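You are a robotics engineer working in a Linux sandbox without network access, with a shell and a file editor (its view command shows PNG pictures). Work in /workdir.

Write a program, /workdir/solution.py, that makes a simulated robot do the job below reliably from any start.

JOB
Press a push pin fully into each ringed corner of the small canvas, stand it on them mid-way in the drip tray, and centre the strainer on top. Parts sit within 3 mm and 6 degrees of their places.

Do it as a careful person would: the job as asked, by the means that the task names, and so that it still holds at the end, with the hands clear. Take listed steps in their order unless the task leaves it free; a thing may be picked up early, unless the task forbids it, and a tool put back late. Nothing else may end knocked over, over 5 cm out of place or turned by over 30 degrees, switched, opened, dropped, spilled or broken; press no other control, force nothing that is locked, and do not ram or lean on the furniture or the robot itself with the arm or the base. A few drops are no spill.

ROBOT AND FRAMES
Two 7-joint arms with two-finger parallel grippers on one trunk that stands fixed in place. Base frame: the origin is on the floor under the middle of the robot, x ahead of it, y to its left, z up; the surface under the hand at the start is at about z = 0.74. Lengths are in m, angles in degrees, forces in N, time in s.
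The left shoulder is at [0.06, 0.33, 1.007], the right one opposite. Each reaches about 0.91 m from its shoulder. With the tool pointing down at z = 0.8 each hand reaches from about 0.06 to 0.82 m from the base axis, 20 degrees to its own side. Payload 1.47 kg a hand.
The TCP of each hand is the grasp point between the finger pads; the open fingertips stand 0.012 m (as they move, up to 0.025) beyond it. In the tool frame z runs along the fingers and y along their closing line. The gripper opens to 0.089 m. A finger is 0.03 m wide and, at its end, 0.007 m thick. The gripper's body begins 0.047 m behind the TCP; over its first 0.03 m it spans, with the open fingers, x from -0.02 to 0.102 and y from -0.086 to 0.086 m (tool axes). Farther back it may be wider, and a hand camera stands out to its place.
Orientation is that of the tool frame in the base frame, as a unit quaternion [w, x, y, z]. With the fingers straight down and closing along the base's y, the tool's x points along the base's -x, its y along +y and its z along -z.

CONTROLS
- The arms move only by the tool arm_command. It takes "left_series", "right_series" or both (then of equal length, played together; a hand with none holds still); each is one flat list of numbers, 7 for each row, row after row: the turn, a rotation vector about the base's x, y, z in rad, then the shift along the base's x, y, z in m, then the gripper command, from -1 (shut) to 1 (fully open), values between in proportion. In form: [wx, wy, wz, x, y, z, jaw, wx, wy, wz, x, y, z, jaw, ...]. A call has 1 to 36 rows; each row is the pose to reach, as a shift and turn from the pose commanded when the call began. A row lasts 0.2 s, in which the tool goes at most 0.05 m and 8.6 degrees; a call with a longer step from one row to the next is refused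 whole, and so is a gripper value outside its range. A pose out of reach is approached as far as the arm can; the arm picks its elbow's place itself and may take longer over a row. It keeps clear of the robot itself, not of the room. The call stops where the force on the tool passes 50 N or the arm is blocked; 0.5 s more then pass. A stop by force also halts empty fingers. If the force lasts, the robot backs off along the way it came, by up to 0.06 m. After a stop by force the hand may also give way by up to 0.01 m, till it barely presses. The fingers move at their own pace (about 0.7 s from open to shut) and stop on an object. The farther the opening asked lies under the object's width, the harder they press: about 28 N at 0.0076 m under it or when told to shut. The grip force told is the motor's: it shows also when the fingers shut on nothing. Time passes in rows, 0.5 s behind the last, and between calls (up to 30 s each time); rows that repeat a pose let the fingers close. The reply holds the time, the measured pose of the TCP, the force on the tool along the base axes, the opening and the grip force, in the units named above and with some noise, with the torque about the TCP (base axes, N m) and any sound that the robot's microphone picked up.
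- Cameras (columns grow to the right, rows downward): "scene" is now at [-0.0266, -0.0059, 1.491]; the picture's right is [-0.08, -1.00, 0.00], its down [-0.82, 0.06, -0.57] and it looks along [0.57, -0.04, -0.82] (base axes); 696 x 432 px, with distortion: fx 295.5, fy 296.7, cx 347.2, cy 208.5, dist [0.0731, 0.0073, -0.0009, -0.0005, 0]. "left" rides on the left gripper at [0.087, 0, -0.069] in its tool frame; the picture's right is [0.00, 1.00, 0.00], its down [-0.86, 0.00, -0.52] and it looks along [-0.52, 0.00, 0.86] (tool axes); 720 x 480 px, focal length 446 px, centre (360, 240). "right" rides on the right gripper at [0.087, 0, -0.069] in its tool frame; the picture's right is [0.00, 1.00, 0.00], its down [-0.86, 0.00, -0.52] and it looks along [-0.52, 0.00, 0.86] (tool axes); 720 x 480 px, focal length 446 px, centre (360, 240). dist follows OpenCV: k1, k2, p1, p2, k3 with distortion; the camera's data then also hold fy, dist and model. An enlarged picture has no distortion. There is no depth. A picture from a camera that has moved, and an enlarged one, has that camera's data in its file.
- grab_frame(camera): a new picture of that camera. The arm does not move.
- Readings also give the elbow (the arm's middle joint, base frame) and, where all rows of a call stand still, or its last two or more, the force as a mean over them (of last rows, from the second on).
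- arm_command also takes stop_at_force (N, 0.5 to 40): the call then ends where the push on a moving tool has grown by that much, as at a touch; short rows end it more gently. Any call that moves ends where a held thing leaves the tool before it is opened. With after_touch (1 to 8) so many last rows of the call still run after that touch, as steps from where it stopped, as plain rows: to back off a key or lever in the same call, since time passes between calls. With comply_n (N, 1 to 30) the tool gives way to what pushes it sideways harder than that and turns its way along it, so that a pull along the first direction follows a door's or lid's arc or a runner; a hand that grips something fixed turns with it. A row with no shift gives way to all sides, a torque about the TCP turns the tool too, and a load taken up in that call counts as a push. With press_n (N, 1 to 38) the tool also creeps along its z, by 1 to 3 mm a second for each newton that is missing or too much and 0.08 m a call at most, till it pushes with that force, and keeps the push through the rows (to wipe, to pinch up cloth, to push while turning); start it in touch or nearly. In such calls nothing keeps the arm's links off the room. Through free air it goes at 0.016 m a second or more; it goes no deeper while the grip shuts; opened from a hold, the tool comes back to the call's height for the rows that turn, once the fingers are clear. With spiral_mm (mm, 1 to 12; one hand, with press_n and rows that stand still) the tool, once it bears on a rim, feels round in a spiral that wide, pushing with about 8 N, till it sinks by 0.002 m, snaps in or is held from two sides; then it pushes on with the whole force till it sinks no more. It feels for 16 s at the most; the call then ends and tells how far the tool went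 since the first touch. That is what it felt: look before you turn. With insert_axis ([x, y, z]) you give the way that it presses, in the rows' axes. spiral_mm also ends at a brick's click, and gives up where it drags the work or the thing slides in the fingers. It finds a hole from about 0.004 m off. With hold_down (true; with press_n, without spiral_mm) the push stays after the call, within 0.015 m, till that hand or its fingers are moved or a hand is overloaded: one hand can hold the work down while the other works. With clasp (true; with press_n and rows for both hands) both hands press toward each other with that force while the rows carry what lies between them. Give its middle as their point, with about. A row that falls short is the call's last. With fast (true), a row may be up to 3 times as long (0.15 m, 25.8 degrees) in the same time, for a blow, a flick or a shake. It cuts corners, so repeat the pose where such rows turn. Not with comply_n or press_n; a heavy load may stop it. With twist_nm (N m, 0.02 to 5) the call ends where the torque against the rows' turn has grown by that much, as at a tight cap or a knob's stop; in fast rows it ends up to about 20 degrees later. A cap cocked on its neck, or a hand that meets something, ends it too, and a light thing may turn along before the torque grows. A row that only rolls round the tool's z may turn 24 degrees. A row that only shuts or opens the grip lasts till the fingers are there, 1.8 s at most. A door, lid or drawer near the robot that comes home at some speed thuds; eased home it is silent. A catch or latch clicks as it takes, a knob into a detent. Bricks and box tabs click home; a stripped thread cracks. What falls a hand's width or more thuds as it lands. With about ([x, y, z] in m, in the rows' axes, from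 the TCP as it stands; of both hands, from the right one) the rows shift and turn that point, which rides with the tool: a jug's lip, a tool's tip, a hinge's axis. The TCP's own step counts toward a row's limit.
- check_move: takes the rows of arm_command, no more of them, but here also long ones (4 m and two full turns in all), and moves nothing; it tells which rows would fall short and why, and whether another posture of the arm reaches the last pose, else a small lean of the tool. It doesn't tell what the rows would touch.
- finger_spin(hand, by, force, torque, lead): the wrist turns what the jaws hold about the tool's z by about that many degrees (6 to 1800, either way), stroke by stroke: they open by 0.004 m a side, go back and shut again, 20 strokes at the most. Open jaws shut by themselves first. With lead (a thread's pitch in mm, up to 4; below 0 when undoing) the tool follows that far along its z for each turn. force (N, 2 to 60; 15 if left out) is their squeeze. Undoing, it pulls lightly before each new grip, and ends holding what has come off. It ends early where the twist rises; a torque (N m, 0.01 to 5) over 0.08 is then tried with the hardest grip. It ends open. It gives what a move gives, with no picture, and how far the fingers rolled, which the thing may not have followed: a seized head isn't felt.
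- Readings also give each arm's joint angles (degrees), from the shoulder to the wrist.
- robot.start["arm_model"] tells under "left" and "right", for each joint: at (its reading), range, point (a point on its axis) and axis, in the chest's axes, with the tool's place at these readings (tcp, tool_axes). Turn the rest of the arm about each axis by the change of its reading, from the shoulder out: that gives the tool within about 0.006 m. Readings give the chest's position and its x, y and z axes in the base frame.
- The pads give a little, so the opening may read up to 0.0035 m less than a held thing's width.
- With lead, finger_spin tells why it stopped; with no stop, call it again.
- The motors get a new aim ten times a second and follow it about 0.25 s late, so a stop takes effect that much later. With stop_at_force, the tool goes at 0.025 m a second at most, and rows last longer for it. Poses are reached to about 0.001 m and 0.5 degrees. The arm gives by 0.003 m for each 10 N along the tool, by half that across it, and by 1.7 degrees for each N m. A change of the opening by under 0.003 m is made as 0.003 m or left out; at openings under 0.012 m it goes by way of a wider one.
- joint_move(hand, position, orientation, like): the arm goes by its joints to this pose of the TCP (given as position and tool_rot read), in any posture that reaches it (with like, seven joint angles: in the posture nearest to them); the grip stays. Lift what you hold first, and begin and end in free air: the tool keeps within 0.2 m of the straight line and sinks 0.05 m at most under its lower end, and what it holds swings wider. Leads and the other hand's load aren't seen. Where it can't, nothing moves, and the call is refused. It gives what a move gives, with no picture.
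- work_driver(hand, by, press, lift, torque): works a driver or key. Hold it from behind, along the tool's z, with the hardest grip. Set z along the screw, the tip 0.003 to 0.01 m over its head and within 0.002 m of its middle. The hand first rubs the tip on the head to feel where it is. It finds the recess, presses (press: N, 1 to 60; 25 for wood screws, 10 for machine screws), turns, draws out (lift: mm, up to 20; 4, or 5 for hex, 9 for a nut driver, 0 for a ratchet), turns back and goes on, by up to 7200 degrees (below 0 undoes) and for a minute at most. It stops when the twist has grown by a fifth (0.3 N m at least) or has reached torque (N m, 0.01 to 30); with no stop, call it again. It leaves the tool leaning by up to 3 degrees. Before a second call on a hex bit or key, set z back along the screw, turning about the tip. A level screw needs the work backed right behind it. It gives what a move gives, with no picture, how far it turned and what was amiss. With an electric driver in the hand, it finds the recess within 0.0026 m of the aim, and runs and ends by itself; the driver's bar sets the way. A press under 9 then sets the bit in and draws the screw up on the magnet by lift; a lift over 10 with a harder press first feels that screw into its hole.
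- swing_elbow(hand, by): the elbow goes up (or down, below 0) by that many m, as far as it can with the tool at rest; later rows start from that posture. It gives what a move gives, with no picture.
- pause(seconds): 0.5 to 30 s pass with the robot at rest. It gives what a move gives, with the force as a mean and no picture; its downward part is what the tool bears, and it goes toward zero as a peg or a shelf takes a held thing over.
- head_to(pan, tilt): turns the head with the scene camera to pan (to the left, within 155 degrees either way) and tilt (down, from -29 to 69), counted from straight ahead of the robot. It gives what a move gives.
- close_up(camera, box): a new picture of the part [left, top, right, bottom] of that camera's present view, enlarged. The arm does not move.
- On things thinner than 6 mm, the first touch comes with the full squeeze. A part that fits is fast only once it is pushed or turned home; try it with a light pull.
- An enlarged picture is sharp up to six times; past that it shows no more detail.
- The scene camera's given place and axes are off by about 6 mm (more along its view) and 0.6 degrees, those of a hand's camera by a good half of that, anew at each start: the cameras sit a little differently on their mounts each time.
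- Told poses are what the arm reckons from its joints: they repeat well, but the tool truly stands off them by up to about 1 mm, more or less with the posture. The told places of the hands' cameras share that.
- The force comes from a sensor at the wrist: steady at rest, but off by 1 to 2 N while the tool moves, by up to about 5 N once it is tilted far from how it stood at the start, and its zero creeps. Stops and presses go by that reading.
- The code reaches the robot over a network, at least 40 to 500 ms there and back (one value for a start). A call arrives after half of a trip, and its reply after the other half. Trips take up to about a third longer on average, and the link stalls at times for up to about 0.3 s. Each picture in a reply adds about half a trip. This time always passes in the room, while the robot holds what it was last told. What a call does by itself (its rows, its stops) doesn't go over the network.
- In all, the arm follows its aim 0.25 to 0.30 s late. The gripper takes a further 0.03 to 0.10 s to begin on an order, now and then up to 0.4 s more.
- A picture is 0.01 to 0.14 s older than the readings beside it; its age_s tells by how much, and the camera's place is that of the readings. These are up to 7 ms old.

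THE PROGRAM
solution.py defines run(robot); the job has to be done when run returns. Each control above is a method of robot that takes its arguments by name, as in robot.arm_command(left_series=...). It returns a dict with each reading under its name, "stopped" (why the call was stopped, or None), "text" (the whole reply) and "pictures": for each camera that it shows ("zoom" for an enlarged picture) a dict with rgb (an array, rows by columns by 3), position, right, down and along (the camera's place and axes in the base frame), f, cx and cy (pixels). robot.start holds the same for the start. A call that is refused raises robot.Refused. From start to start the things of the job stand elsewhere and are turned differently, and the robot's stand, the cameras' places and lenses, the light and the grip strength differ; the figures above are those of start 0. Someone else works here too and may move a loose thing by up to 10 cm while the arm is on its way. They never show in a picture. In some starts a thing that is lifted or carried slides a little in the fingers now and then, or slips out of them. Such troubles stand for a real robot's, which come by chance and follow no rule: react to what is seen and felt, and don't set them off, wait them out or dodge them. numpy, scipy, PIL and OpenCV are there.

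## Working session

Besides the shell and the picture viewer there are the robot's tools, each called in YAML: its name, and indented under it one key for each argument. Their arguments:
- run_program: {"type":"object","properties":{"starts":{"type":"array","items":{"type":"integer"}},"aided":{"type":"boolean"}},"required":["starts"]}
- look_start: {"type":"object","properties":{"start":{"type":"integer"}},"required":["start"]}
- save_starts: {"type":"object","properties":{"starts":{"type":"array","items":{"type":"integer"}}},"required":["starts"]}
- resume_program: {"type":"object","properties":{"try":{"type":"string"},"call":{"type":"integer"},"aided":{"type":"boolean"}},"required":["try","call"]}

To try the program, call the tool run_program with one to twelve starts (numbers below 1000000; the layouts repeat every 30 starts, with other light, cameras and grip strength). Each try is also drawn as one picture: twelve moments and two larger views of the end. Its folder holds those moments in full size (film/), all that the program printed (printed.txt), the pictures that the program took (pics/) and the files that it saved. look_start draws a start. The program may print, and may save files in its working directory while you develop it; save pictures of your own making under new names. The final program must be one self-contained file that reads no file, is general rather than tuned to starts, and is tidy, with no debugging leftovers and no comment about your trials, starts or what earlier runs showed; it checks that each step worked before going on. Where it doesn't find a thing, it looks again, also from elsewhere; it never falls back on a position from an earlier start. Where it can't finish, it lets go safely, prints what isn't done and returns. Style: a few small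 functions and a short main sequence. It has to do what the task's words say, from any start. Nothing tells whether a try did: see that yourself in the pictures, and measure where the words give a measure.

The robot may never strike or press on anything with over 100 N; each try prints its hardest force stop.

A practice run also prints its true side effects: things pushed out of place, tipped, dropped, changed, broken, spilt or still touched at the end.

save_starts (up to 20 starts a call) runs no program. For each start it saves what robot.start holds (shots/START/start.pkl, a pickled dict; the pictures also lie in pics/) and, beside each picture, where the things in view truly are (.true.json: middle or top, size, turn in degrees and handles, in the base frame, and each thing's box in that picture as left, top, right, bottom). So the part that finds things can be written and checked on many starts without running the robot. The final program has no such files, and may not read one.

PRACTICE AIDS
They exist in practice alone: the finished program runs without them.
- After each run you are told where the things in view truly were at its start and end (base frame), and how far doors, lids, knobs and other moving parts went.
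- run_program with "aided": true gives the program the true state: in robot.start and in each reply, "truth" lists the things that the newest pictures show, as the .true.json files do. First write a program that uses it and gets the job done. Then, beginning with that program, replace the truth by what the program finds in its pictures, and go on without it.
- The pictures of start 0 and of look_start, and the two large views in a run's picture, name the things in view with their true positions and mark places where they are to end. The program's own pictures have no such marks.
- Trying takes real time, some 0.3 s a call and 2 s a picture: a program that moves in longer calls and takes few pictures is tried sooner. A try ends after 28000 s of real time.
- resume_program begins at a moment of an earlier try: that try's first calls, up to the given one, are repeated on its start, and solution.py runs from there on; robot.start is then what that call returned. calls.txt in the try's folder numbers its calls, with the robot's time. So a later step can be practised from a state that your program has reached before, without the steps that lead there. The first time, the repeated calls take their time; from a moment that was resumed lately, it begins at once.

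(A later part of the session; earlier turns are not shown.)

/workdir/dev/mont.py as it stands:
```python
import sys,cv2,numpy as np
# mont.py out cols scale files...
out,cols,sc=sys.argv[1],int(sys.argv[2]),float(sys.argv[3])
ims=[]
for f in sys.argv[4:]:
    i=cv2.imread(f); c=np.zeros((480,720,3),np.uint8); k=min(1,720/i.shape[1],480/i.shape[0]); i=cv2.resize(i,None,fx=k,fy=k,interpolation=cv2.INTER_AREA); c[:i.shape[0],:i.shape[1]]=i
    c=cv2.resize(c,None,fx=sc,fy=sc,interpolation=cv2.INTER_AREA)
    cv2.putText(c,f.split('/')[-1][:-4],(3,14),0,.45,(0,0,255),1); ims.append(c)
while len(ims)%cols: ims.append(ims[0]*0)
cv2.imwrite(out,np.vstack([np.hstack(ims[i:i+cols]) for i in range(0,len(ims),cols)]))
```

run_program:
  starts: [8,9,17,19,21,23,24,25,26,27,28,29]
  aided: true

```text
start 8: the program ran to its end; ended at 855 s after 597 calls; force stops 0; side effects: none; picture: runs/028_start8/film.png
truly, at the start (base frame, m): small white canvas middle [0.363, -0.077, 0.748], turned -94.0 degrees; pouring strainer middle [0.695, -0.128, 0.757], turned 60.0 degrees; large push pin middle [0.449, -0.013, 0.754], turned 98.0 degrees; large push pin middle [0.476, 0.143, 0.747], turned -161.0 degrees; large push pin middle [0.571, -0.174, 0.747], turned -17.0 degrees; large push pin middle [0.586, 0.033, 0.751], turned -44.0 degrees; canvas leaflet middle [0.547, 0.35, 0.873], turned -7.0 degrees; drip tray middle [0.605, 0.052, 0.747], turned 0.0 degrees; cork block middle [0.385, 0.097, 0.75], turned 0.0 degrees; long divider middle [0.855, 0.071, 0.775], turned 0.0 degrees; short divider middle [0.855, 0.039, 0.775], turned 0.0 degrees; medium divider middle [0.855, 0.007, 0.775], turned 0.0 degrees; slotted block middle [0.855, 0.007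, 0.751], turned 0.0 degrees; short divider middle [0.855, -0.025, 0.775], turned 0.0 degrees; medium divider middle [0.855, -0.057, 0.775], turned 0.0 degrees
truly, at the end (base frame, m): small white canvas middle [0.605, 0.052, 0.773], turned -90.0 degrees; pouring strainer middle [0.607, 0.052, 0.798], turned 78.0 degrees; canvas leaflet middle [0.547, 0.35, 0.873], turned -7.0 degrees; cork block middle [0.385, 0.097, 0.75], turned 0.0 degrees
Mishap: dev drop.
Mishap: the left hand did not get to its place (stopped in row 1 (left hand): the held thing left the tool; the commanded pose is now the measured one).
Mishap: dev drop.
Mishap: dev drop.

start 9: the program ran to its end; ended at 950 s after 547 calls; force stops 0; side effects: none; picture: runs/028_start9/film.png
truly, at the start (base frame, m): small white canvas middle [0.502, -0.023, 0.748], turned 3.0 degrees; pouring strainer middle [0.738, -0.057, 0.757], turned 166.0 degrees; large push pin middle [0.624, 0.134, 0.751], turned 25.0 degrees; large push pin middle [0.691, 0.147, 0.751], turned 90.0 degrees; large push pin middle [0.624, -0.044, 0.747], turned 16.0 degrees; large push pin middle [0.666, 0.044, 0.751], turned -127.0 degrees; cork block middle [0.485, 0.147, 0.75], turned 0.0 degrees; canvas leaflet middle [0.617, 0.364, 0.873], turned -3.0 degrees; drip tray middle [0.705, 0.102, 0.747], turned 0.0 degrees
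truly, at the end (base frame, m): small white canvas middle [0.683, -0.024, 0.826], turned 90.0 degrees; pouring strainer middle [0.738, -0.057, 0.757], turned 166.0 degrees; large push pin middle [0.667, 0.047, 0.775], turned 92.0 degrees; large push pin middle [0.671, -0.075, 0.755], turned 92.0 degrees; large push pin middle [0.67, -0.096, 0.877], turned 93.0 degrees; large push pin middle [0.666, 0.026, 0.898], turned 91.0 degrees; canvas leaflet middle [0.617, 0.364, 0.873], turned -3.0 degrees; cork block middle [0.485, 0.147, 0.75], turned 0.0 degrees
Mishap: dev drop.
Mishap: dev drop.
Mishap: the canvas is not to be seen.
Mishap: the canvas is not to be seen.
Mishap: the canvas is not to be seen.
Mishap: the canvas is not to be seen.
Mishap: the canvas is not to be seen.
Mishap: the canvas is not to be seen.
Mishap: the canvas is not to be seen.
Mishap: the canvas is not to be seen.
Not done: the canvas with the strainer on top doesn't stand in the middle of the tray.

start 17: the program ran to its end; ended at 807 s after 560 calls; force stops 0; side effects: none; picture: runs/028_start17/film.png
truly, at the start (base frame, m): small white canvas middle [0.438, 0.0, 0.748], turned 1.0 degrees; pouring strainer middle [0.645, -0.076, 0.757], turned 110.0 degrees; large push pin middle [0.455, 0.2, 0.747], turned 46.0 degrees; large push pin middle [0.666, 0.017, 0.751], turned 169.0 degrees; large push pin middle [0.567, 0.124, 0.753], turned -90.0 degrees; large push pin middle [0.506, 0.11, 0.754], turned -12.0 degrees; canvas leaflet middle [0.578, 0.383, 0.873], turned -2.0 degrees; cork block middle [0.435, 0.147, 0.75], turned 0.0 degrees; drip tray middle [0.655, 0.102, 0.747], turned 0.0 degrees
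truly, at the end (base frame, m): small white canvas middle [0.658, 0.101, 0.773], turned -178.0 degrees; pouring strainer middle [0.657, 0.101, 0.798], turned 122.0 degrees; canvas leaflet middle [0.578, 0.383, 0.873], turned -2.0 degrees; cork block middle [0.435, 0.148, 0.75], turned 1.0 degrees
Mishap: a pin is no longer where it was.
Mishap: dev drop.
Mishap: dev drop.
Mishap: dev drop.

start 19: the program ran to its end; ended at 920 s after 522 calls; force stops 0; side effects: none; picture: runs/028_start19/film.png
truly, at the start (base frame, m): small white canvas middle [0.476, -0.043, 0.748], turned 11.0 degrees; pouring strainer middle [0.712, -0.057, 0.757], turned -119.0 degrees; large push pin middle [0.603, -0.099, 0.747], turned 34.0 degrees; large push pin middle [0.571, 0.098, 0.747], turned 87.0 degrees; large push pin middle [0.61, 0.016, 0.758], turned -79.0 degrees; large push pin middle [0.454, 0.254, 0.747], turned 129.0 degrees; cork block middle [0.485, 0.147, 0.75], turned 0.0 degrees; canvas leaflet middle [0.639, 0.395, 0.873], turned 1.0 degrees
truly, at the end (base frame, m): small white canvas middle [0.717, 0.099, 0.773], turned 17.0 degrees; pouring strainer middle [0.712, -0.057, 0.757], turned -119.0 degrees; large push pin middle [0.758, 0.176, 0.759], turned 146.0 degrees; canvas leaflet middle [0.639, 0.395, 0.873], turned 1.0 degrees; cork block middle [0.489, 0.143, 0.75], turned 0.0 degrees
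Mishap: dev drop.
Mishap: dev drop.
Mishap: the fingers missed the canvas's edge.
Mishap: dev drop.
Mishap: the canvas's side is out of reach.
Mishap: the canvas's side is out of reach.
Mishap: the canvas's side is out of reach.
Mishap: the canvas's side is out of reach.
Mishap: the canvas's side is out of reach.
Mishap: the canvas's side is out of reach.
Not done: the canvas with the strainer on top doesn't stand in the middle of the tray.

start 21: the program ran to its end; ended at 964 s after 633 calls; force stops 0; side effects: none; picture: runs/028_start21/film.png
truly, at the start (base frame, m): small white canvas middle [0.424, 0.034, 0.748], turned -109.0 degrees; pouring strainer middle [0.511, -0.116, 0.757], turned 175.0 degrees; large push pin middle [0.637, -0.073, 0.751], turned -79.0 degrees; large push pin middle [0.523, 0.247, 0.747], turned 10.0 degrees; large push pin middle [0.633, 0.027, 0.751], turned -138.0 degrees; large push pin middle [0.623, 0.171, 0.747], turned 26.0 degrees; cork block middle [0.553, 0.15, 0.75], turned -45.0 degrees; drip tray middle [0.677, -0.038, 0.747], turned -45.0 degrees; medium divider middle [0.776, -0.291, 0.775], turned -45.0 degrees; short divider middle [0.799, -0.269, 0.775], turned -45.0 degrees; medium divider middle [0.822, -0.246, 0.775], turned -45.0 degrees; slotted block middle [0.822, -0.246, 0.751], turned -45.0 degrees; short divider middle [0.844, -0.224, 0.775], turned -45.0 degrees; canvas leaflet middle [0.842, 0.181, 0.873], turned -50.0 degrees; long divider middle [0.867, -0.201, 0.775], turned -45.0 degrees
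truly, at the end (base frame, m): small white canvas middle [0.678, -0.039, 0.773], turned 45.0 degrees; pouring strainer middle [0.678, -0.038, 0.798], turned 177.0 degrees; large push pin middle [0.59, -0.039, 0.759], turned 24.0 degrees; large push pin middle [0.677, -0.127, 0.759], turned -157.0 degrees; large push pin middle [0.678, 0.049, 0.758], turned -57.0 degrees; cork block middle [0.536, 0.159, 0.75], turned -41.0 degrees
Mishap: dev drop.
Mishap: the left hand doesn't hold the canvas.
Mishap: dev drop.
Mishap: dev drop.
Mishap: the left hand doesn't hold the canvas.

start 23: the program ran to its end; ended at 821 s after 557 calls; force stops 0; side effects: none; picture: runs/028_start23/film.png
truly, at the start (base frame, m): small white canvas middle [0.467, -0.046, 0.748], turned -8.0 degrees; pouring strainer middle [0.843, -0.125, 0.757], turned 140.0 degrees; large push pin middle [0.432, 0.173, 0.747], turned -61.0 degrees; large push pin middle [0.622, -0.083, 0.747], turned -65.0 degrees; large push pin middle [0.409, 0.165, 0.747], turned -4.0 degrees; large push pin middle [0.498, -0.172, 0.747], turned 49.0 degrees; cork block middle [0.485, 0.097, 0.75], turned 0.0 degrees; canvas leaflet middle [0.63, 0.324, 0.873], turned 1.0 degrees; drip tray middle [0.705, 0.052, 0.747], turned 0.0 degrees
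truly, at the end (base frame, m): small white canvas middle [0.646, 0.079, 0.771], turned 95.0 degrees; pouring strainer middle [0.843, -0.125, 0.757], turned 140.0 degrees; large push pin middle [0.703, 0.146, 0.759], turned 86.0 degrees; canvas leaflet middle [0.63, 0.324, 0.873], turned 1.0 degrees; cork block middle [0.485, 0.097, 0.75], turned 0.0 degrees
Mishap: dev drop.
Mishap: dev drop.
Mishap: dev drop.
Mishap: the fingers can't get under the canvas.
Mishap: the fingers can't get under the canvas.
Mishap: the fingers can't get under the canvas.
Mishap: the fingers can't get under the canvas.
Mishap: the fingers can't get under the canvas.
Mishap: the fingers can't get under the canvas.
Mishap: the fingers can't get under the canvas.
Not done: the canvas with the strainer on top doesn't stand in the middle of the tray.

start 24: the program ran to its end; ended at 714 s after 457 calls; force stops 0; side effects: none; picture: runs/028_start24/film.png
truly, at the start (base frame, m): small white canvas middle [0.407, -0.042, 0.748], turned -49.0 degrees; pouring strainer middle [0.485, -0.169, 0.757], turned -4.0 degrees; large push pin middle [0.706, 0.055, 0.747], turned -147.0 degrees; large push pin middle [0.579, 0.135, 0.747], turned -82.0 degrees; large push pin middle [0.685, -0.061, 0.751], turned 172.0 degrees; large push pin middle [0.654, -0.022, 0.751], turned 154.0 degrees; cork block middle [0.553, 0.079, 0.75], turned -45.0 degrees; medium divider middle [0.776, -0.362, 0.775], turned -45.0 degrees; short divider middle [0.799, -0.34, 0.775], turned -45.0 degrees; drip tray middle [0.677, -0.108, 0.747], turned -45.0 degrees; medium divider middle [0.822, -0.317, 0.775], turned -45.0 degrees; slotted block middle [0.822, -0.317, 0.751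], turned -45.0 degrees; short divider middle [0.844, -0.294, 0.775], turned -45.0 degrees; long divider middle [0.867, -0.272, 0.775], turned -45.0 degrees; canvas leaflet middle [0.812, 0.169, 0.873], turned -37.0 degrees
truly, at the end (base frame, m): small white canvas middle [0.651, -0.169, 0.762], turned -59.0 degrees; pouring strainer middle [0.483, -0.171, 0.757], turned -3.0 degrees; large push pin middle [0.629, -0.254, 0.777], turned 122.0 degrees; large push pin middle [0.566, -0.147, 0.777], turned 2.0 degrees; large push pin middle [0.672, -0.084, 0.777], turned -102.0 degrees; large push pin middle [0.736, -0.191, 0.776], turned -141.0 degrees
Mishap: dev drop.
Mishap: dev drop.
Mishap: the hands find no way to turn the canvas over.
Mishap: the hands find no way to turn the canvas over.
Mishap: the hands find no way to turn the canvas over.
Mishap: the hands find no way to turn the canvas over.
Mishap: the hands find no way to turn the canvas over.
Mishap: the hands find no way to turn the canvas over.
Mishap: the hands find no way to turn the canvas over.
Mishap: the hands find no way to turn the canvas over.
Not done: the canvas with the strainer on top doesn't stand in the middle of the tray.

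start 25: the program ran to its end; ended at 857 s after 621 calls; force stops 0; side effects: none; picture: runs/028_start25/film.png
truly, at the start (base frame, m): small white canvas middle [0.39, -0.024, 0.748], turned -96.0 degrees; pouring strainer middle [0.566, -0.115, 0.757], turned -24.0 degrees; large push pin middle [0.291, 0.062, 0.747], turned 53.0 degrees; large push pin middle [0.553, 0.172, 0.751], turned -171.0 degrees; large push pin middle [0.54, -0.074, 0.747], turned -30.0 degrees; large push pin middle [0.53, 0.056, 0.751], turned 50.0 degrees; canvas leaflet middle [0.51, 0.373, 0.873], turned 11.0 degrees; cork block middle [0.385, 0.147, 0.75], turned 0.0 degrees; drip tray middle [0.605, 0.102, 0.747], turned 0.0 degrees; long divider middle [0.855, 0.121, 0.775], turned 0.0 degrees
truly, at the end (base frame, m): small white canvas middle [0.607, 0.102, 0.773], turned 180.0 degrees; pouring strainer middle [0.607, 0.102, 0.798], turned -12.0 degrees; canvas leaflet middle [0.51, 0.373, 0.873], turned 11.0 degrees; cork block middle [0.385, 0.147, 0.75], turned 0.0 degrees
Mishap: dev drop.
Mishap: dev drop.
Mishap: dev drop.

start 26: the program ran to its end; ended at 1108 s after 741 calls; force stops 0; side effects: none; picture: runs/028_start26/film.png
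truly, at the start (base frame, m): small white canvas middle [0.365, -0.018, 0.748], turned 87.0 degrees; pouring strainer middle [0.672, -0.085, 0.757], turned -30.0 degrees; large push pin middle [0.519, -0.089, 0.747], turned 61.0 degrees; large push pin middle [0.555, 0.084, 0.751], turned 105.0 degrees; large push pin middle [0.371, 0.088, 0.747], turned -92.0 degrees; large push pin middle [0.476, 0.161, 0.747], turned 90.0 degrees; cork block middle [0.385, 0.147, 0.75], turned 0.0 degrees; canvas leaflet middle [0.573, 0.387, 0.873], turned -3.0 degrees; drip tray middle [0.605, 0.102, 0.747], turned 0.0 degrees
truly, at the end (base frame, m): small white canvas middle [0.605, 0.104, 0.773], turned 1.0 degrees; pouring strainer middle [0.637, 0.093, 0.806], turned 2.0 degrees; canvas leaflet middle [0.573, 0.387, 0.873], turned -3.0 degrees; cork block middle [0.385, 0.147, 0.75], turned 0.0 degrees
Mishap: dev drop.
Mishap: dev drop.
Mishap: dev drop.
Mishap: the strainer doesn't stand on the canvas.
Mishap: the strainer is no longer where it was.
Mishap: the strainer is no longer where it was.
Mishap: the strainer is no longer where it was.
Mishap: the strainer is no longer where it was.
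Mishap: the strainer is no longer where it was.
Mishap: the strainer is no longer where it was.
Not done: the canvas with the strainer on top doesn't stand in the middle of the tray.

start 27: the program ran to its end; ended at 962 s after 538 calls; force stops 0; side effects: none; picture: runs/028_start27/film.png
truly, at the start (base frame, m): small white canvas middle [0.466, -0.015, 0.748], turned -139.0 degrees; pouring strainer middle [0.574, -0.263, 0.757], turned 176.0 degrees; large push pin middle [0.623, 0.011, 0.747], turned 153.0 degrees; large push pin middle [0.664, -0.104, 0.751], turned 166.0 degrees; large push pin middle [0.37, 0.053, 0.747], turned -54.0 degrees; large push pin middle [0.643, -0.059, 0.751], turned 151.0 degrees; cork block middle [0.553, 0.079, 0.75], turned -45.0 degrees; drip tray middle [0.677, -0.108, 0.747], turned -45.0 degrees; medium divider middle [0.776, -0.362, 0.775], turned -45.0 degrees; short divider middle [0.799, -0.34, 0.775], turned -45.0 degrees
truly, at the end (base frame, m): small white canvas middle [0.374, -0.079, 0.815], turned -167.0 degrees; pouring strainer middle [0.574, -0.263, 0.757], turned 176.0 degrees; large push pin middle [0.431, -0.051, 0.877], turned -167.0 degrees; large push pin middle [0.431, -0.05, 0.753], turned -168.0 degrees; large push pin middle [0.31, -0.079, 0.753], turned 12.0 degrees; large push pin middle [0.31, -0.079, 0.877], turned -168.0 degrees
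Mishap: the left arm was held up on its way (stopped (left hand): the held thing left the tool; the commanded pose is now the measured one).
Mishap: dev drop.
Mishap: the canvas is not to be seen.
Mishap: the canvas is not to be seen.
Mishap: the canvas is not to be seen.
Mishap: the canvas is not to be seen.
Mishap: the canvas is not to be seen.
Mishap: the canvas is not to be seen.
Mishap: the canvas is not to be seen.
Mishap: the canvas is not to be seen.
Not done: the canvas with the strainer on top doesn't stand in the middle of the tray.

start 28: the program ran to its end; ended at 1354 s after 723 calls; force stops 0; side effects: none; picture: runs/028_start28/film.png
truly, at the start (base frame, m): small white canvas middle [0.464, -0.014, 0.748], turned -93.0 degrees; pouring strainer middle [0.652, -0.08, 0.757], turned 113.0 degrees; large push pin middle [0.589, 0.037, 0.747], turned -156.0 degrees; large push pin middle [0.454, 0.254, 0.747], turned -160.0 degrees; large push pin middle [0.622, 0.078, 0.751], turned 19.0 degrees; large push pin middle [0.459, 0.203, 0.747], turned -112.0 degrees; cork block middle [0.485, 0.147, 0.75], turned 0.0 degrees; canvas leaflet middle [0.663, 0.388, 0.873], turned -5.0 degrees; drip tray middle [0.705, 0.102, 0.747], turned 0.0 degrees
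truly, at the end (base frame, m): small white canvas middle [0.703, 0.099, 0.773], turned 179.0 degrees; pouring strainer middle [0.702, 0.099, 0.798], turned 129.0 degrees; large push pin middle [0.64, 0.037, 0.758], turned -35.0 degrees; canvas leaflet middle [0.663, 0.388, 0.873], turned -5.0 degrees; cork block middle [0.484, 0.146, 0.75], turned 1.0 degrees
Mishap: a pin is no longer where it was.
Mishap: the right hand did not get to its place (out of reach).
Mishap: dev drop.
Mishap: dev drop.
Mishap: dev drop.

start 29: the program ran to its end; ended at 873 s after 563 calls; force stops 0; side effects: none; picture: runs/028_start29/film.png
truly, at the start (base frame, m): small white canvas middle [0.483, -0.036, 0.748], turned 22.0 degrees; pouring strainer middle [0.664, -0.277, 0.757], turned -30.0 degrees; large push pin middle [0.736, 0.11, 0.747], turned 126.0 degrees; large push pin middle [0.76, -0.005, 0.751], turned 61.0 degrees; large push pin middle [0.73, -0.114, 0.751], turned 50.0 degrees; large push pin middle [0.583, 0.016, 0.747], turned -98.0 degrees; cork block middle [0.624, 0.079, 0.75], turned -45.0 degrees
truly, at the end (base frame, m): small white canvas middle [0.758, -0.106, 0.773], turned -136.0 degrees; pouring strainer middle [0.664, -0.277, 0.757], turned -30.0 degrees; large push pin middle [0.755, -0.194, 0.759], turned 3.0 degrees
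Mishap: dev drop.
Mishap: dev drop.
Mishap: dev drop.
Mishap: the canvas's side is out of reach.
Mishap: the canvas's side is out of reach.
Mishap: the canvas's side is out of reach.
Mishap: the canvas's side is out of reach.
Mishap: the canvas's side is out of reach.
Mishap: the canvas's side is out of reach.
Mishap: the canvas's side is out of reach.
Not done: the canvas with the strainer on top doesn't stand in the middle of the tray.
```

```bash
cd /workdir && grep -A12 "checkpoint centred" runs/028_start26/log.txt | cut -c1-210 | head -16; for s in 8 21 27; do echo == $s; grep -B3 "TROUBLE the left" runs/028_start$s/log.txt | cut -c1-200; done; echo == 28; grep -B3 "out of reach" runs/028_start28/log.txt | cut -c1-200;  ls runs/028_start26/pics | grep png | tail -50 | tr '\n' ' '
```

```text
[511 696s r711] checkpoint centred
[513 697s r713] standing Spot([607.1 105.2],-0.0) Spot([606.1 104.6],-0.1) [([0.606, 0.104, 0.773], 180, 0.0)] [([0.605, 0.103, 0.747], 0, 0.0)]
[513 697s r713] strainer on top None [([0.672, -0.085, 0.757], 0, -30.0)]
[517 704s r718] strainer Spot([670.1 -85.9],0.0) Spot([671.3 -85.8],0.0) 0.8333333333333334 [([0.672, -0.085, 0.757], 0, -30.0)]
[526 714s r725] peek ('right',) {'left': (88.7, [0.5, -0.1, 0.4]), 'right': (12.0, [-0.4, -0.4, -0.1])} [([0.606, 0.104, 0.773], 180, 0.0)]
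[531 720s r729] strainer touch [-0.1109  0.3087  1.2   ] [-0.5 -0.4  0.6]
[536 728s r737] standing Spot([607.2 104.7],0.0) Spot([606.3 103.9],-0.2) [([0.606, 0.104, 0.773], 180, 0.0)] [([0.605, 0.103, 0.747], 0, 0.0)]
[536 728s r737] strainer on top Spot([611.5 101.5],0.0) [([0.61, 0.101, 0.798], 0, -18.0)]
[540 735s r741] strainer Spot([611.5 101.5],0.0) Spot([612.1 101.9],0.0) 0.5666666666666667 [([0.61, 0.101, 0.798], 0, -18.0)]
[548 743s r747] peek ('left',) {'left': (12.0, [0.6, -0.1, 0.1]), 'right': (23.5, [-0.3, -0.1, 0.2])} [([0.606, 0.104, 0.773], 180, 0.0)]
[553 749s r751] strainer touch [ 0.328  -0.3781  0.    ] [ 0.5 -0.1  2.4]
[557 755s r755] heard: thud
[558 755s r757] standing Spot([606.  105.4],0.6) Spot([606.1 104.4],-0.1) [([0.605, 0.104, 0.773], 180, 1.0)] [([0.605, 0.103, 0.747], 0, 0.0)]
--
[582 806s r816] checkpoint centred
[584 807s r819] standing Spot([606.3 105.5],0.6) Spot([606.3 104.5],-0.2) [([0.605, 0.104, 0.773], 180, 1.0)] [([0.605, 0.103, 0.747], 0, 0.0)]
== 8
[449 610s r616] plan left 180 [0.4553 0.0394 0.88  ] [ 0.24 -0.66  0.71]
[452 614s r620] canvas Spot([450.6 -17.6],14.7,z762.6,t6.4) Spot([448.2 -17.2],14.7,z764.4,t5.6) [([0.45, -0.018, 0.758], 6, -75.0)]
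[457 620s r624] STOP stopped in row 1 (left hand): the held thing left the tool; the commanded pose is now the measured one
[457 620s r624] TROUBLE the left hand did not get to its place (stopped in row 1 (left hand): the held thing left the tool; the commanded pose is now the measured one)
== 21
[367 487s r512] plan left 180 [0.5468 0.0704 0.88  ] [ 0.24 -0.66  0.71]
[370 491s r516] canvas Spot([514.8 -18.8],88.5,z767.8,t7.9) Spot([513.1 -16.4],88.2,z764.2,t6.8) [([0.514, -0.019, 0.762], 8, -91.0)]
[373 497s r520] STOP stopped in row 2 (left hand): the held thing left the tool; the commanded pose is now the measured one
[373 497s r520] TROUBLE the left hand doesn't hold the canvas
--
[458 657s r682] survey None Spot([706.8 -39. ],22.0,z786.6,t4.4) Spot([678.5 -37.2],45.4) Spot([ 510.8 -120.8],0.0) Spot([538.5 158.3],139.3) Spot([767.  124.9],-49.7) 4
[461 668s r688] front Spot([706.  -38.2],21.9,z785.8,t4.6) [([0.706, -0.037, 0.778], 175, -68.0)]
[462 670s r691] scoop left Spot([706.  -38.2],111.9,z785.8,t4.6) 37 1
[469 685s r700] TROUBLE the left hand doesn't hold the canvas
== 27
[333 476s r488] canvas Spot([471.  -12.7],41.0,z755.1,t0.1) Spot([470.1 -13.2],41.0,z756.4,t0.2) [([0.47, -0.014, 0.748], 0, -139.0)]
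[339 485s r496] heard: thud
[339 485s r496] STOP stopped (left hand): the held thing left the tool; the commanded pose is now the measured one
[339 485s r496] TROUBLE the left arm was held up on its way (stopped (left hand): the held thing left the tool; the commanded pose is now the measured one)
== 28
[402 683s r590] grasp left collar 13.4 Pin([652.6 136.5 751.5],[ 0.15 -0.99  0.03]) 0
[416 704s r603] REFUSED joint_move it found no way there; nothing moved left [ 21.  43.   2.  76.  -9.  66. -55.] [ 11.  32.   0. 105.  92.  32.  33.]
[425 736s r640] held left Pin([-8.4 -0.1 21.3],[ 0.98 -0.15 -0.16]) 0.61 err [ 0.7  0.4 -0.6] dtilt -0.8
[428 743s r644] TROUBLE the right hand did not get to its place (out of reach)
646_right.png 648_right.png 653_left.png 655_left.png 658_right.png 660_right.png 663_left.png 666_left.png 668_left.png 673_zoom.png 678_right.png 680_right.png 684_left.png 686_left.png 689_right.png 691_right.png 694_left.png 698_left.png 700_left.png 704_zoom.png 709_right.png 711_right.png 715_left.png 717_left.png 720_right.png 722_right.png 725_left.png 729_left.png 731_left.png 735_zoom.png 740_right.png 742_right.png 746_left.png 748_left.png 751_right.png 753_right.png 756_left.png 760_left.png 762_left.png 766_zoom.png 771_right.png 773_right.png 777_left.png 779_left.png 782_right.png 784_right.png 787_left.png 791_left.png 793_left.png 797_zoom.png 
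```

```bash
cd /workdir && P=runs/028_start26/pics; ls $P | grep png | awk '$0>"565" && $0<"640"' | tr '\n' ' '; sed -n '549,559p' runs/028_start26/calls.txt | tr '\n' ';'
```

```text
567_zoom.png 577_right.png 587_left.png 591_zoom.png 599_left.png 610_left.png 616_right.png 618_right.png 621_left.png 623_left.png 627_right.png 629_right.png 632_left.png 635_left.png 637_left.png 549 744.5 s arm_command;550 745.2 s arm_command;551 746.0 s arm_command;552 746.8 s arm_command;553 748.8 s arm_command;554 750.0 s arm_command;555 751.6 s arm_command;556 753.2 s joint_move;557 754.8 s arm_command;558 754.9 s grab_frame;559 756.4 s arm_command;
```

```bash
cd /workdir && P=runs/028_start26/pics; python3 dev/mont.py /tmp/m.png 3 0.7 $P/567_zoom.png $P/577_right.png $P/587_left.png $P/591_zoom.png $P/599_left.png $P/610_left.png
```

```text
(no output)
```

View /tmp/m.png

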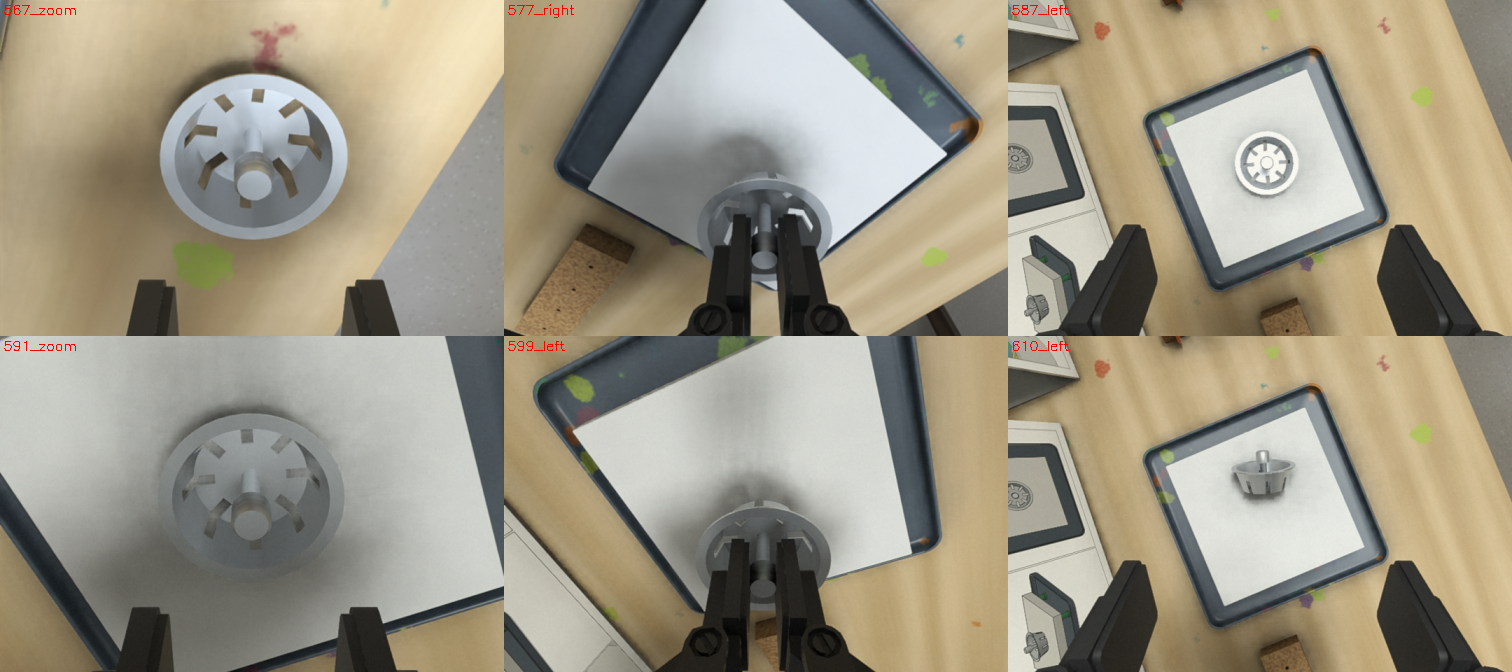

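```bash
cd /workdir && sed -n '369,374p;462,470p' runs/028_start21/calls.txt | tr '\n' ';'; ls runs/028_start21/pics | grep png | awk '$0>"400" && $0<"540"' | tr '\n' ' '; for s in 9 23 27; do ls runs/028_start$s/pics | grep png | tail -7 | tr '\n' ' '; echo; done; grep -h "DROP" -A2 runs/028_start*/log.txt | grep -v TROUBLE | grep -v '^--' | sed 's/Spot//g' | cut -c1-100 | paste - - | awk '{$1=$2=$3=""; print}' | sed 's/\[[0-9]* [0-9]*s r[0-9]*\]//' | cut -c1-130
```

```text
369 490.6 s joint_move;370 490.7 s grab_frame;371 492.3 s arm_command;372 495.3 s arm_command;373 496.9 s arm_command;374 498.1 s arm_command;462 672.2 s arm_command;463 674.8 s joint_move;464 675.9 s arm_command;465 678.3 s arm_command;466 682.7 s arm_command;467 683.5 s arm_command;468 685.0 s arm_command;469 686.2 s arm_command;470 687.2 s arm_command;401_right.png 403_right.png 407_left.png 409_left.png 413_left.png 423_right.png 425_right.png 429_left.png 431_left.png 436_left.png 446_right.png 461_right.png 463_right.png 467_left.png 469_left.png 473_left.png 498_right.png 500_right.png 505_left.png 507_left.png 510_right.png 524_right.png 526_right.png 530_left.png 532_left.png 535_right.png 583_right.png 585_right.png 588_left.png 590_left.png 593_right.png 595_right.png 598_left.png 
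587_left.png 591_left.png 596_right.png 598_right.png 601_left.png 603_left.png 606_left.png 
574_right.png 576_right.png 579_left.png 581_left.png 584_right.png 586_right.png 589_left.png 
   DROP 0.0 [0.5064 0.0152 0.9313]  survey ([518.4 48.6],17.2,z763.3,t6.2) None ([655.2 101.8],0.1) ([645.2 -77. ],0.0)
   DROP 0.5 [0.5632 0.0104 1.006 ]  survey None ([595.6 -10.3],41.4,z778.7,t1.4) ([655.7 101.1],0.1) ([646.6 -74.9],0.0)
   DROP 0.9 [0.6604 0.1044 0.9899]  survey None ([742. 158.7],19.9,z779.1,t1.3) ([656.9 100.5],0.3) ([646.8 -76.3],0.0)
   DROP 0.0 [0.5567 0.0174 0.9312]  heard: thud
   DROP 0.4 [0.6017 0.0042 0.9856]  survey None ([574.4 90.5],38.1,z778.2,t1.6) ([705.4 102.4],0.1) ([712.4 -56.5],0.0)
   DROP 0.8 [0.6572 0.0879 0.9116]  survey None ([717.2 99.5],17.2,z779.9,t0.2) ([706.7 102.5],0.4) ([712.1 -56.5],0.0)
   DROP 0.2 [0.5356 0.0159 0.9457]  survey ([514.8 -18.8],88.5,z767.8,t7.9) None ([677.3 -38.6],44.7) ([ 511.1 -116.2],0
   DROP 0.5 [0.6337 0.0161 0.9432]  survey None ([535.2 122.2],47.4,z775.9,t0.7) ([678.2 -37.9],45.3) ([ 510.7 -121.6],0
   DROP 0.8 [ 0.6546 -0.0711 1.0378]  survey None ([706.8 -39. ],22.0,z786.6,t4.4) ([678.5 -37.2],45.4) ([ 510.8 -120.8],0
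   DROP 0.1 [ 0.5603 -0.0315 0.9328]  survey ([543.8 -14.5],14.7,z763.8,t5.3) None ([705.1 53.4],0.1) ([ 842.4 -123.2],0.
   DROP 0.4 [ 0.6342 -0.0019 0.9392]  survey ([739.1 69.6],52.4,z765.6,t4.6) None ([706.6 53.2],-0.0) ([ 842.4 -123.2],0
   DROP 0.8 [0.6845 0.0088 0.9215]  survey None ([645.7 79.7],5.0,z778.4,t1.6) ([706.4 53.3],-0.1) ([ 842.3 -123.4],0.
   DROP 0.2 [ 0.5524 -0.0656 0.9355]  survey ([571.3 -89.8],13.3,z769.3,t0.1) None ([ 676.8 -108. ],45.3) ([ 484.7 -170.1]
   DROP 0.6 [ 0.5793 -0.0966 0.9508]  survey ([ 652.9 -167.8],31.0,z769.5,t0.1) None ([ 676.5 -108.3],45.3) ([ 484.1 -169.
   DROP 0.0 [0.4598 0.014 0.9314]  survey ([453.5 19.5],76.4,z763.8,t5.9) None ([608.2 102.1],0.2) ([ 565.4 -115.3],0.
   DROP 0.5 [0.5081 0.0124 0.9962]  survey None ([546.4 10. ],3.9,z779.8,t2.2) ([608.2 102. ],0.2) ([ 565.4 -115. ],0.0
   DROP 0.7 [0.5563 0.0737 0.91 ]  survey None ([631.7 74.5],85.4,z782.9,t0.2) ([608.5 101.8],0.2) ([ 565.4 -115.4],0.
   DROP 0.0 [0.3778 0.0468 0.84 ]  survey ([379.3 0.8],87.9,z752.9,t0.0) None ([606.7 103.1],0.0) ([670. -86.],0.0) (
   DROP 0.4 [0.4899 0.0111 0.9724]  survey None ([438.3 162.2],11.1,z779.5,t1.5) ([606.8 103.2],-0.0) ([670.1 -85.8],0.0
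   DROP 0.9 [0.5916 0.0731 0.9074]  survey None ([579.6 121.6],84.7,z785.5,t3.2) ([607.7 102.7],-0.1) ([670.1 -85.9],0.0
   DROP 0.1 [ 0.5338 -0.1378 0.977 ]  DROP 0.1 [0.5881 0.028 0.9334]
   survey ([648.3 84. ],17.0,z766.1,t5.2) None ([701.9 101.1],0.0) ([650.6 -81.2],0.0  DROP 0.3 [0.617 0.0375 0.9371]
   survey ([705.1 113.4],53.3,z763.3,t4.2) None ([702.1 101.4],-0.0) ([650.6 -81.1],0.  DROP 0.8 [0.6808 0.0563 0.9219]
   survey None ([664.4 89.1],75.3,z782.4,t1.8) ([701.9 101.2],-0.0) ([650.4 -81.1],0  DROP 0.2 [ 0.5955 -0.1435 0.9359]
   survey ([ 597.9 -180.1],15.0,z763.4,t5.3) None ([ 746.8 -107.5],45.2) ([ 663.9 -277.  DROP 0.4 [ 0.683 -0.1008 0.9359]
   survey ([ 767.6 -125.6],78.7,z764.0,t4.4) None ([ 745.8 -107.7],45.2) ([ 663.9 -277.  DROP 0.9 [ 0.742 -0.0973 0.944 ]
   survey None ([ 719.6 -143.4],56.1,z782.6,t0.7) ([ 746.8 -107.4],45.2) ([ 664. -277.  DROP 0.1 [ 0.456 -0.0311 0.93 ]
   survey ([450.6 -17.6],14.7,z762.6,t6.4) None ([604.8 52.3],-0.2) ([ 697.1 -129. ],0  DROP 0.6 [ 0.526 -0.0387 0.972 ]
   survey None ([536.5 -25.8],61.3,z781.8,t1.5) ([604.4 51.9],-0.2) ([ 697.1 -129.1],0  DROP 0.9 [0.5613 0.0472 0.9073]
   survey None ([633.5 47.1],0.9,z781.7,t0.7) ([603.3 52.6],-0.1) ([ 697.1 -128.9],0.  DROP 0.1 [0.5634 0.0143 0.9307]
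   survey ([550.7 38.5],17.2,z763.1,t5.8) None ([705.5 102.5],0.3) ([738.2 -56.3],0.0)  DROP 0.6 [0.6399 0.0261 0.9719]
```

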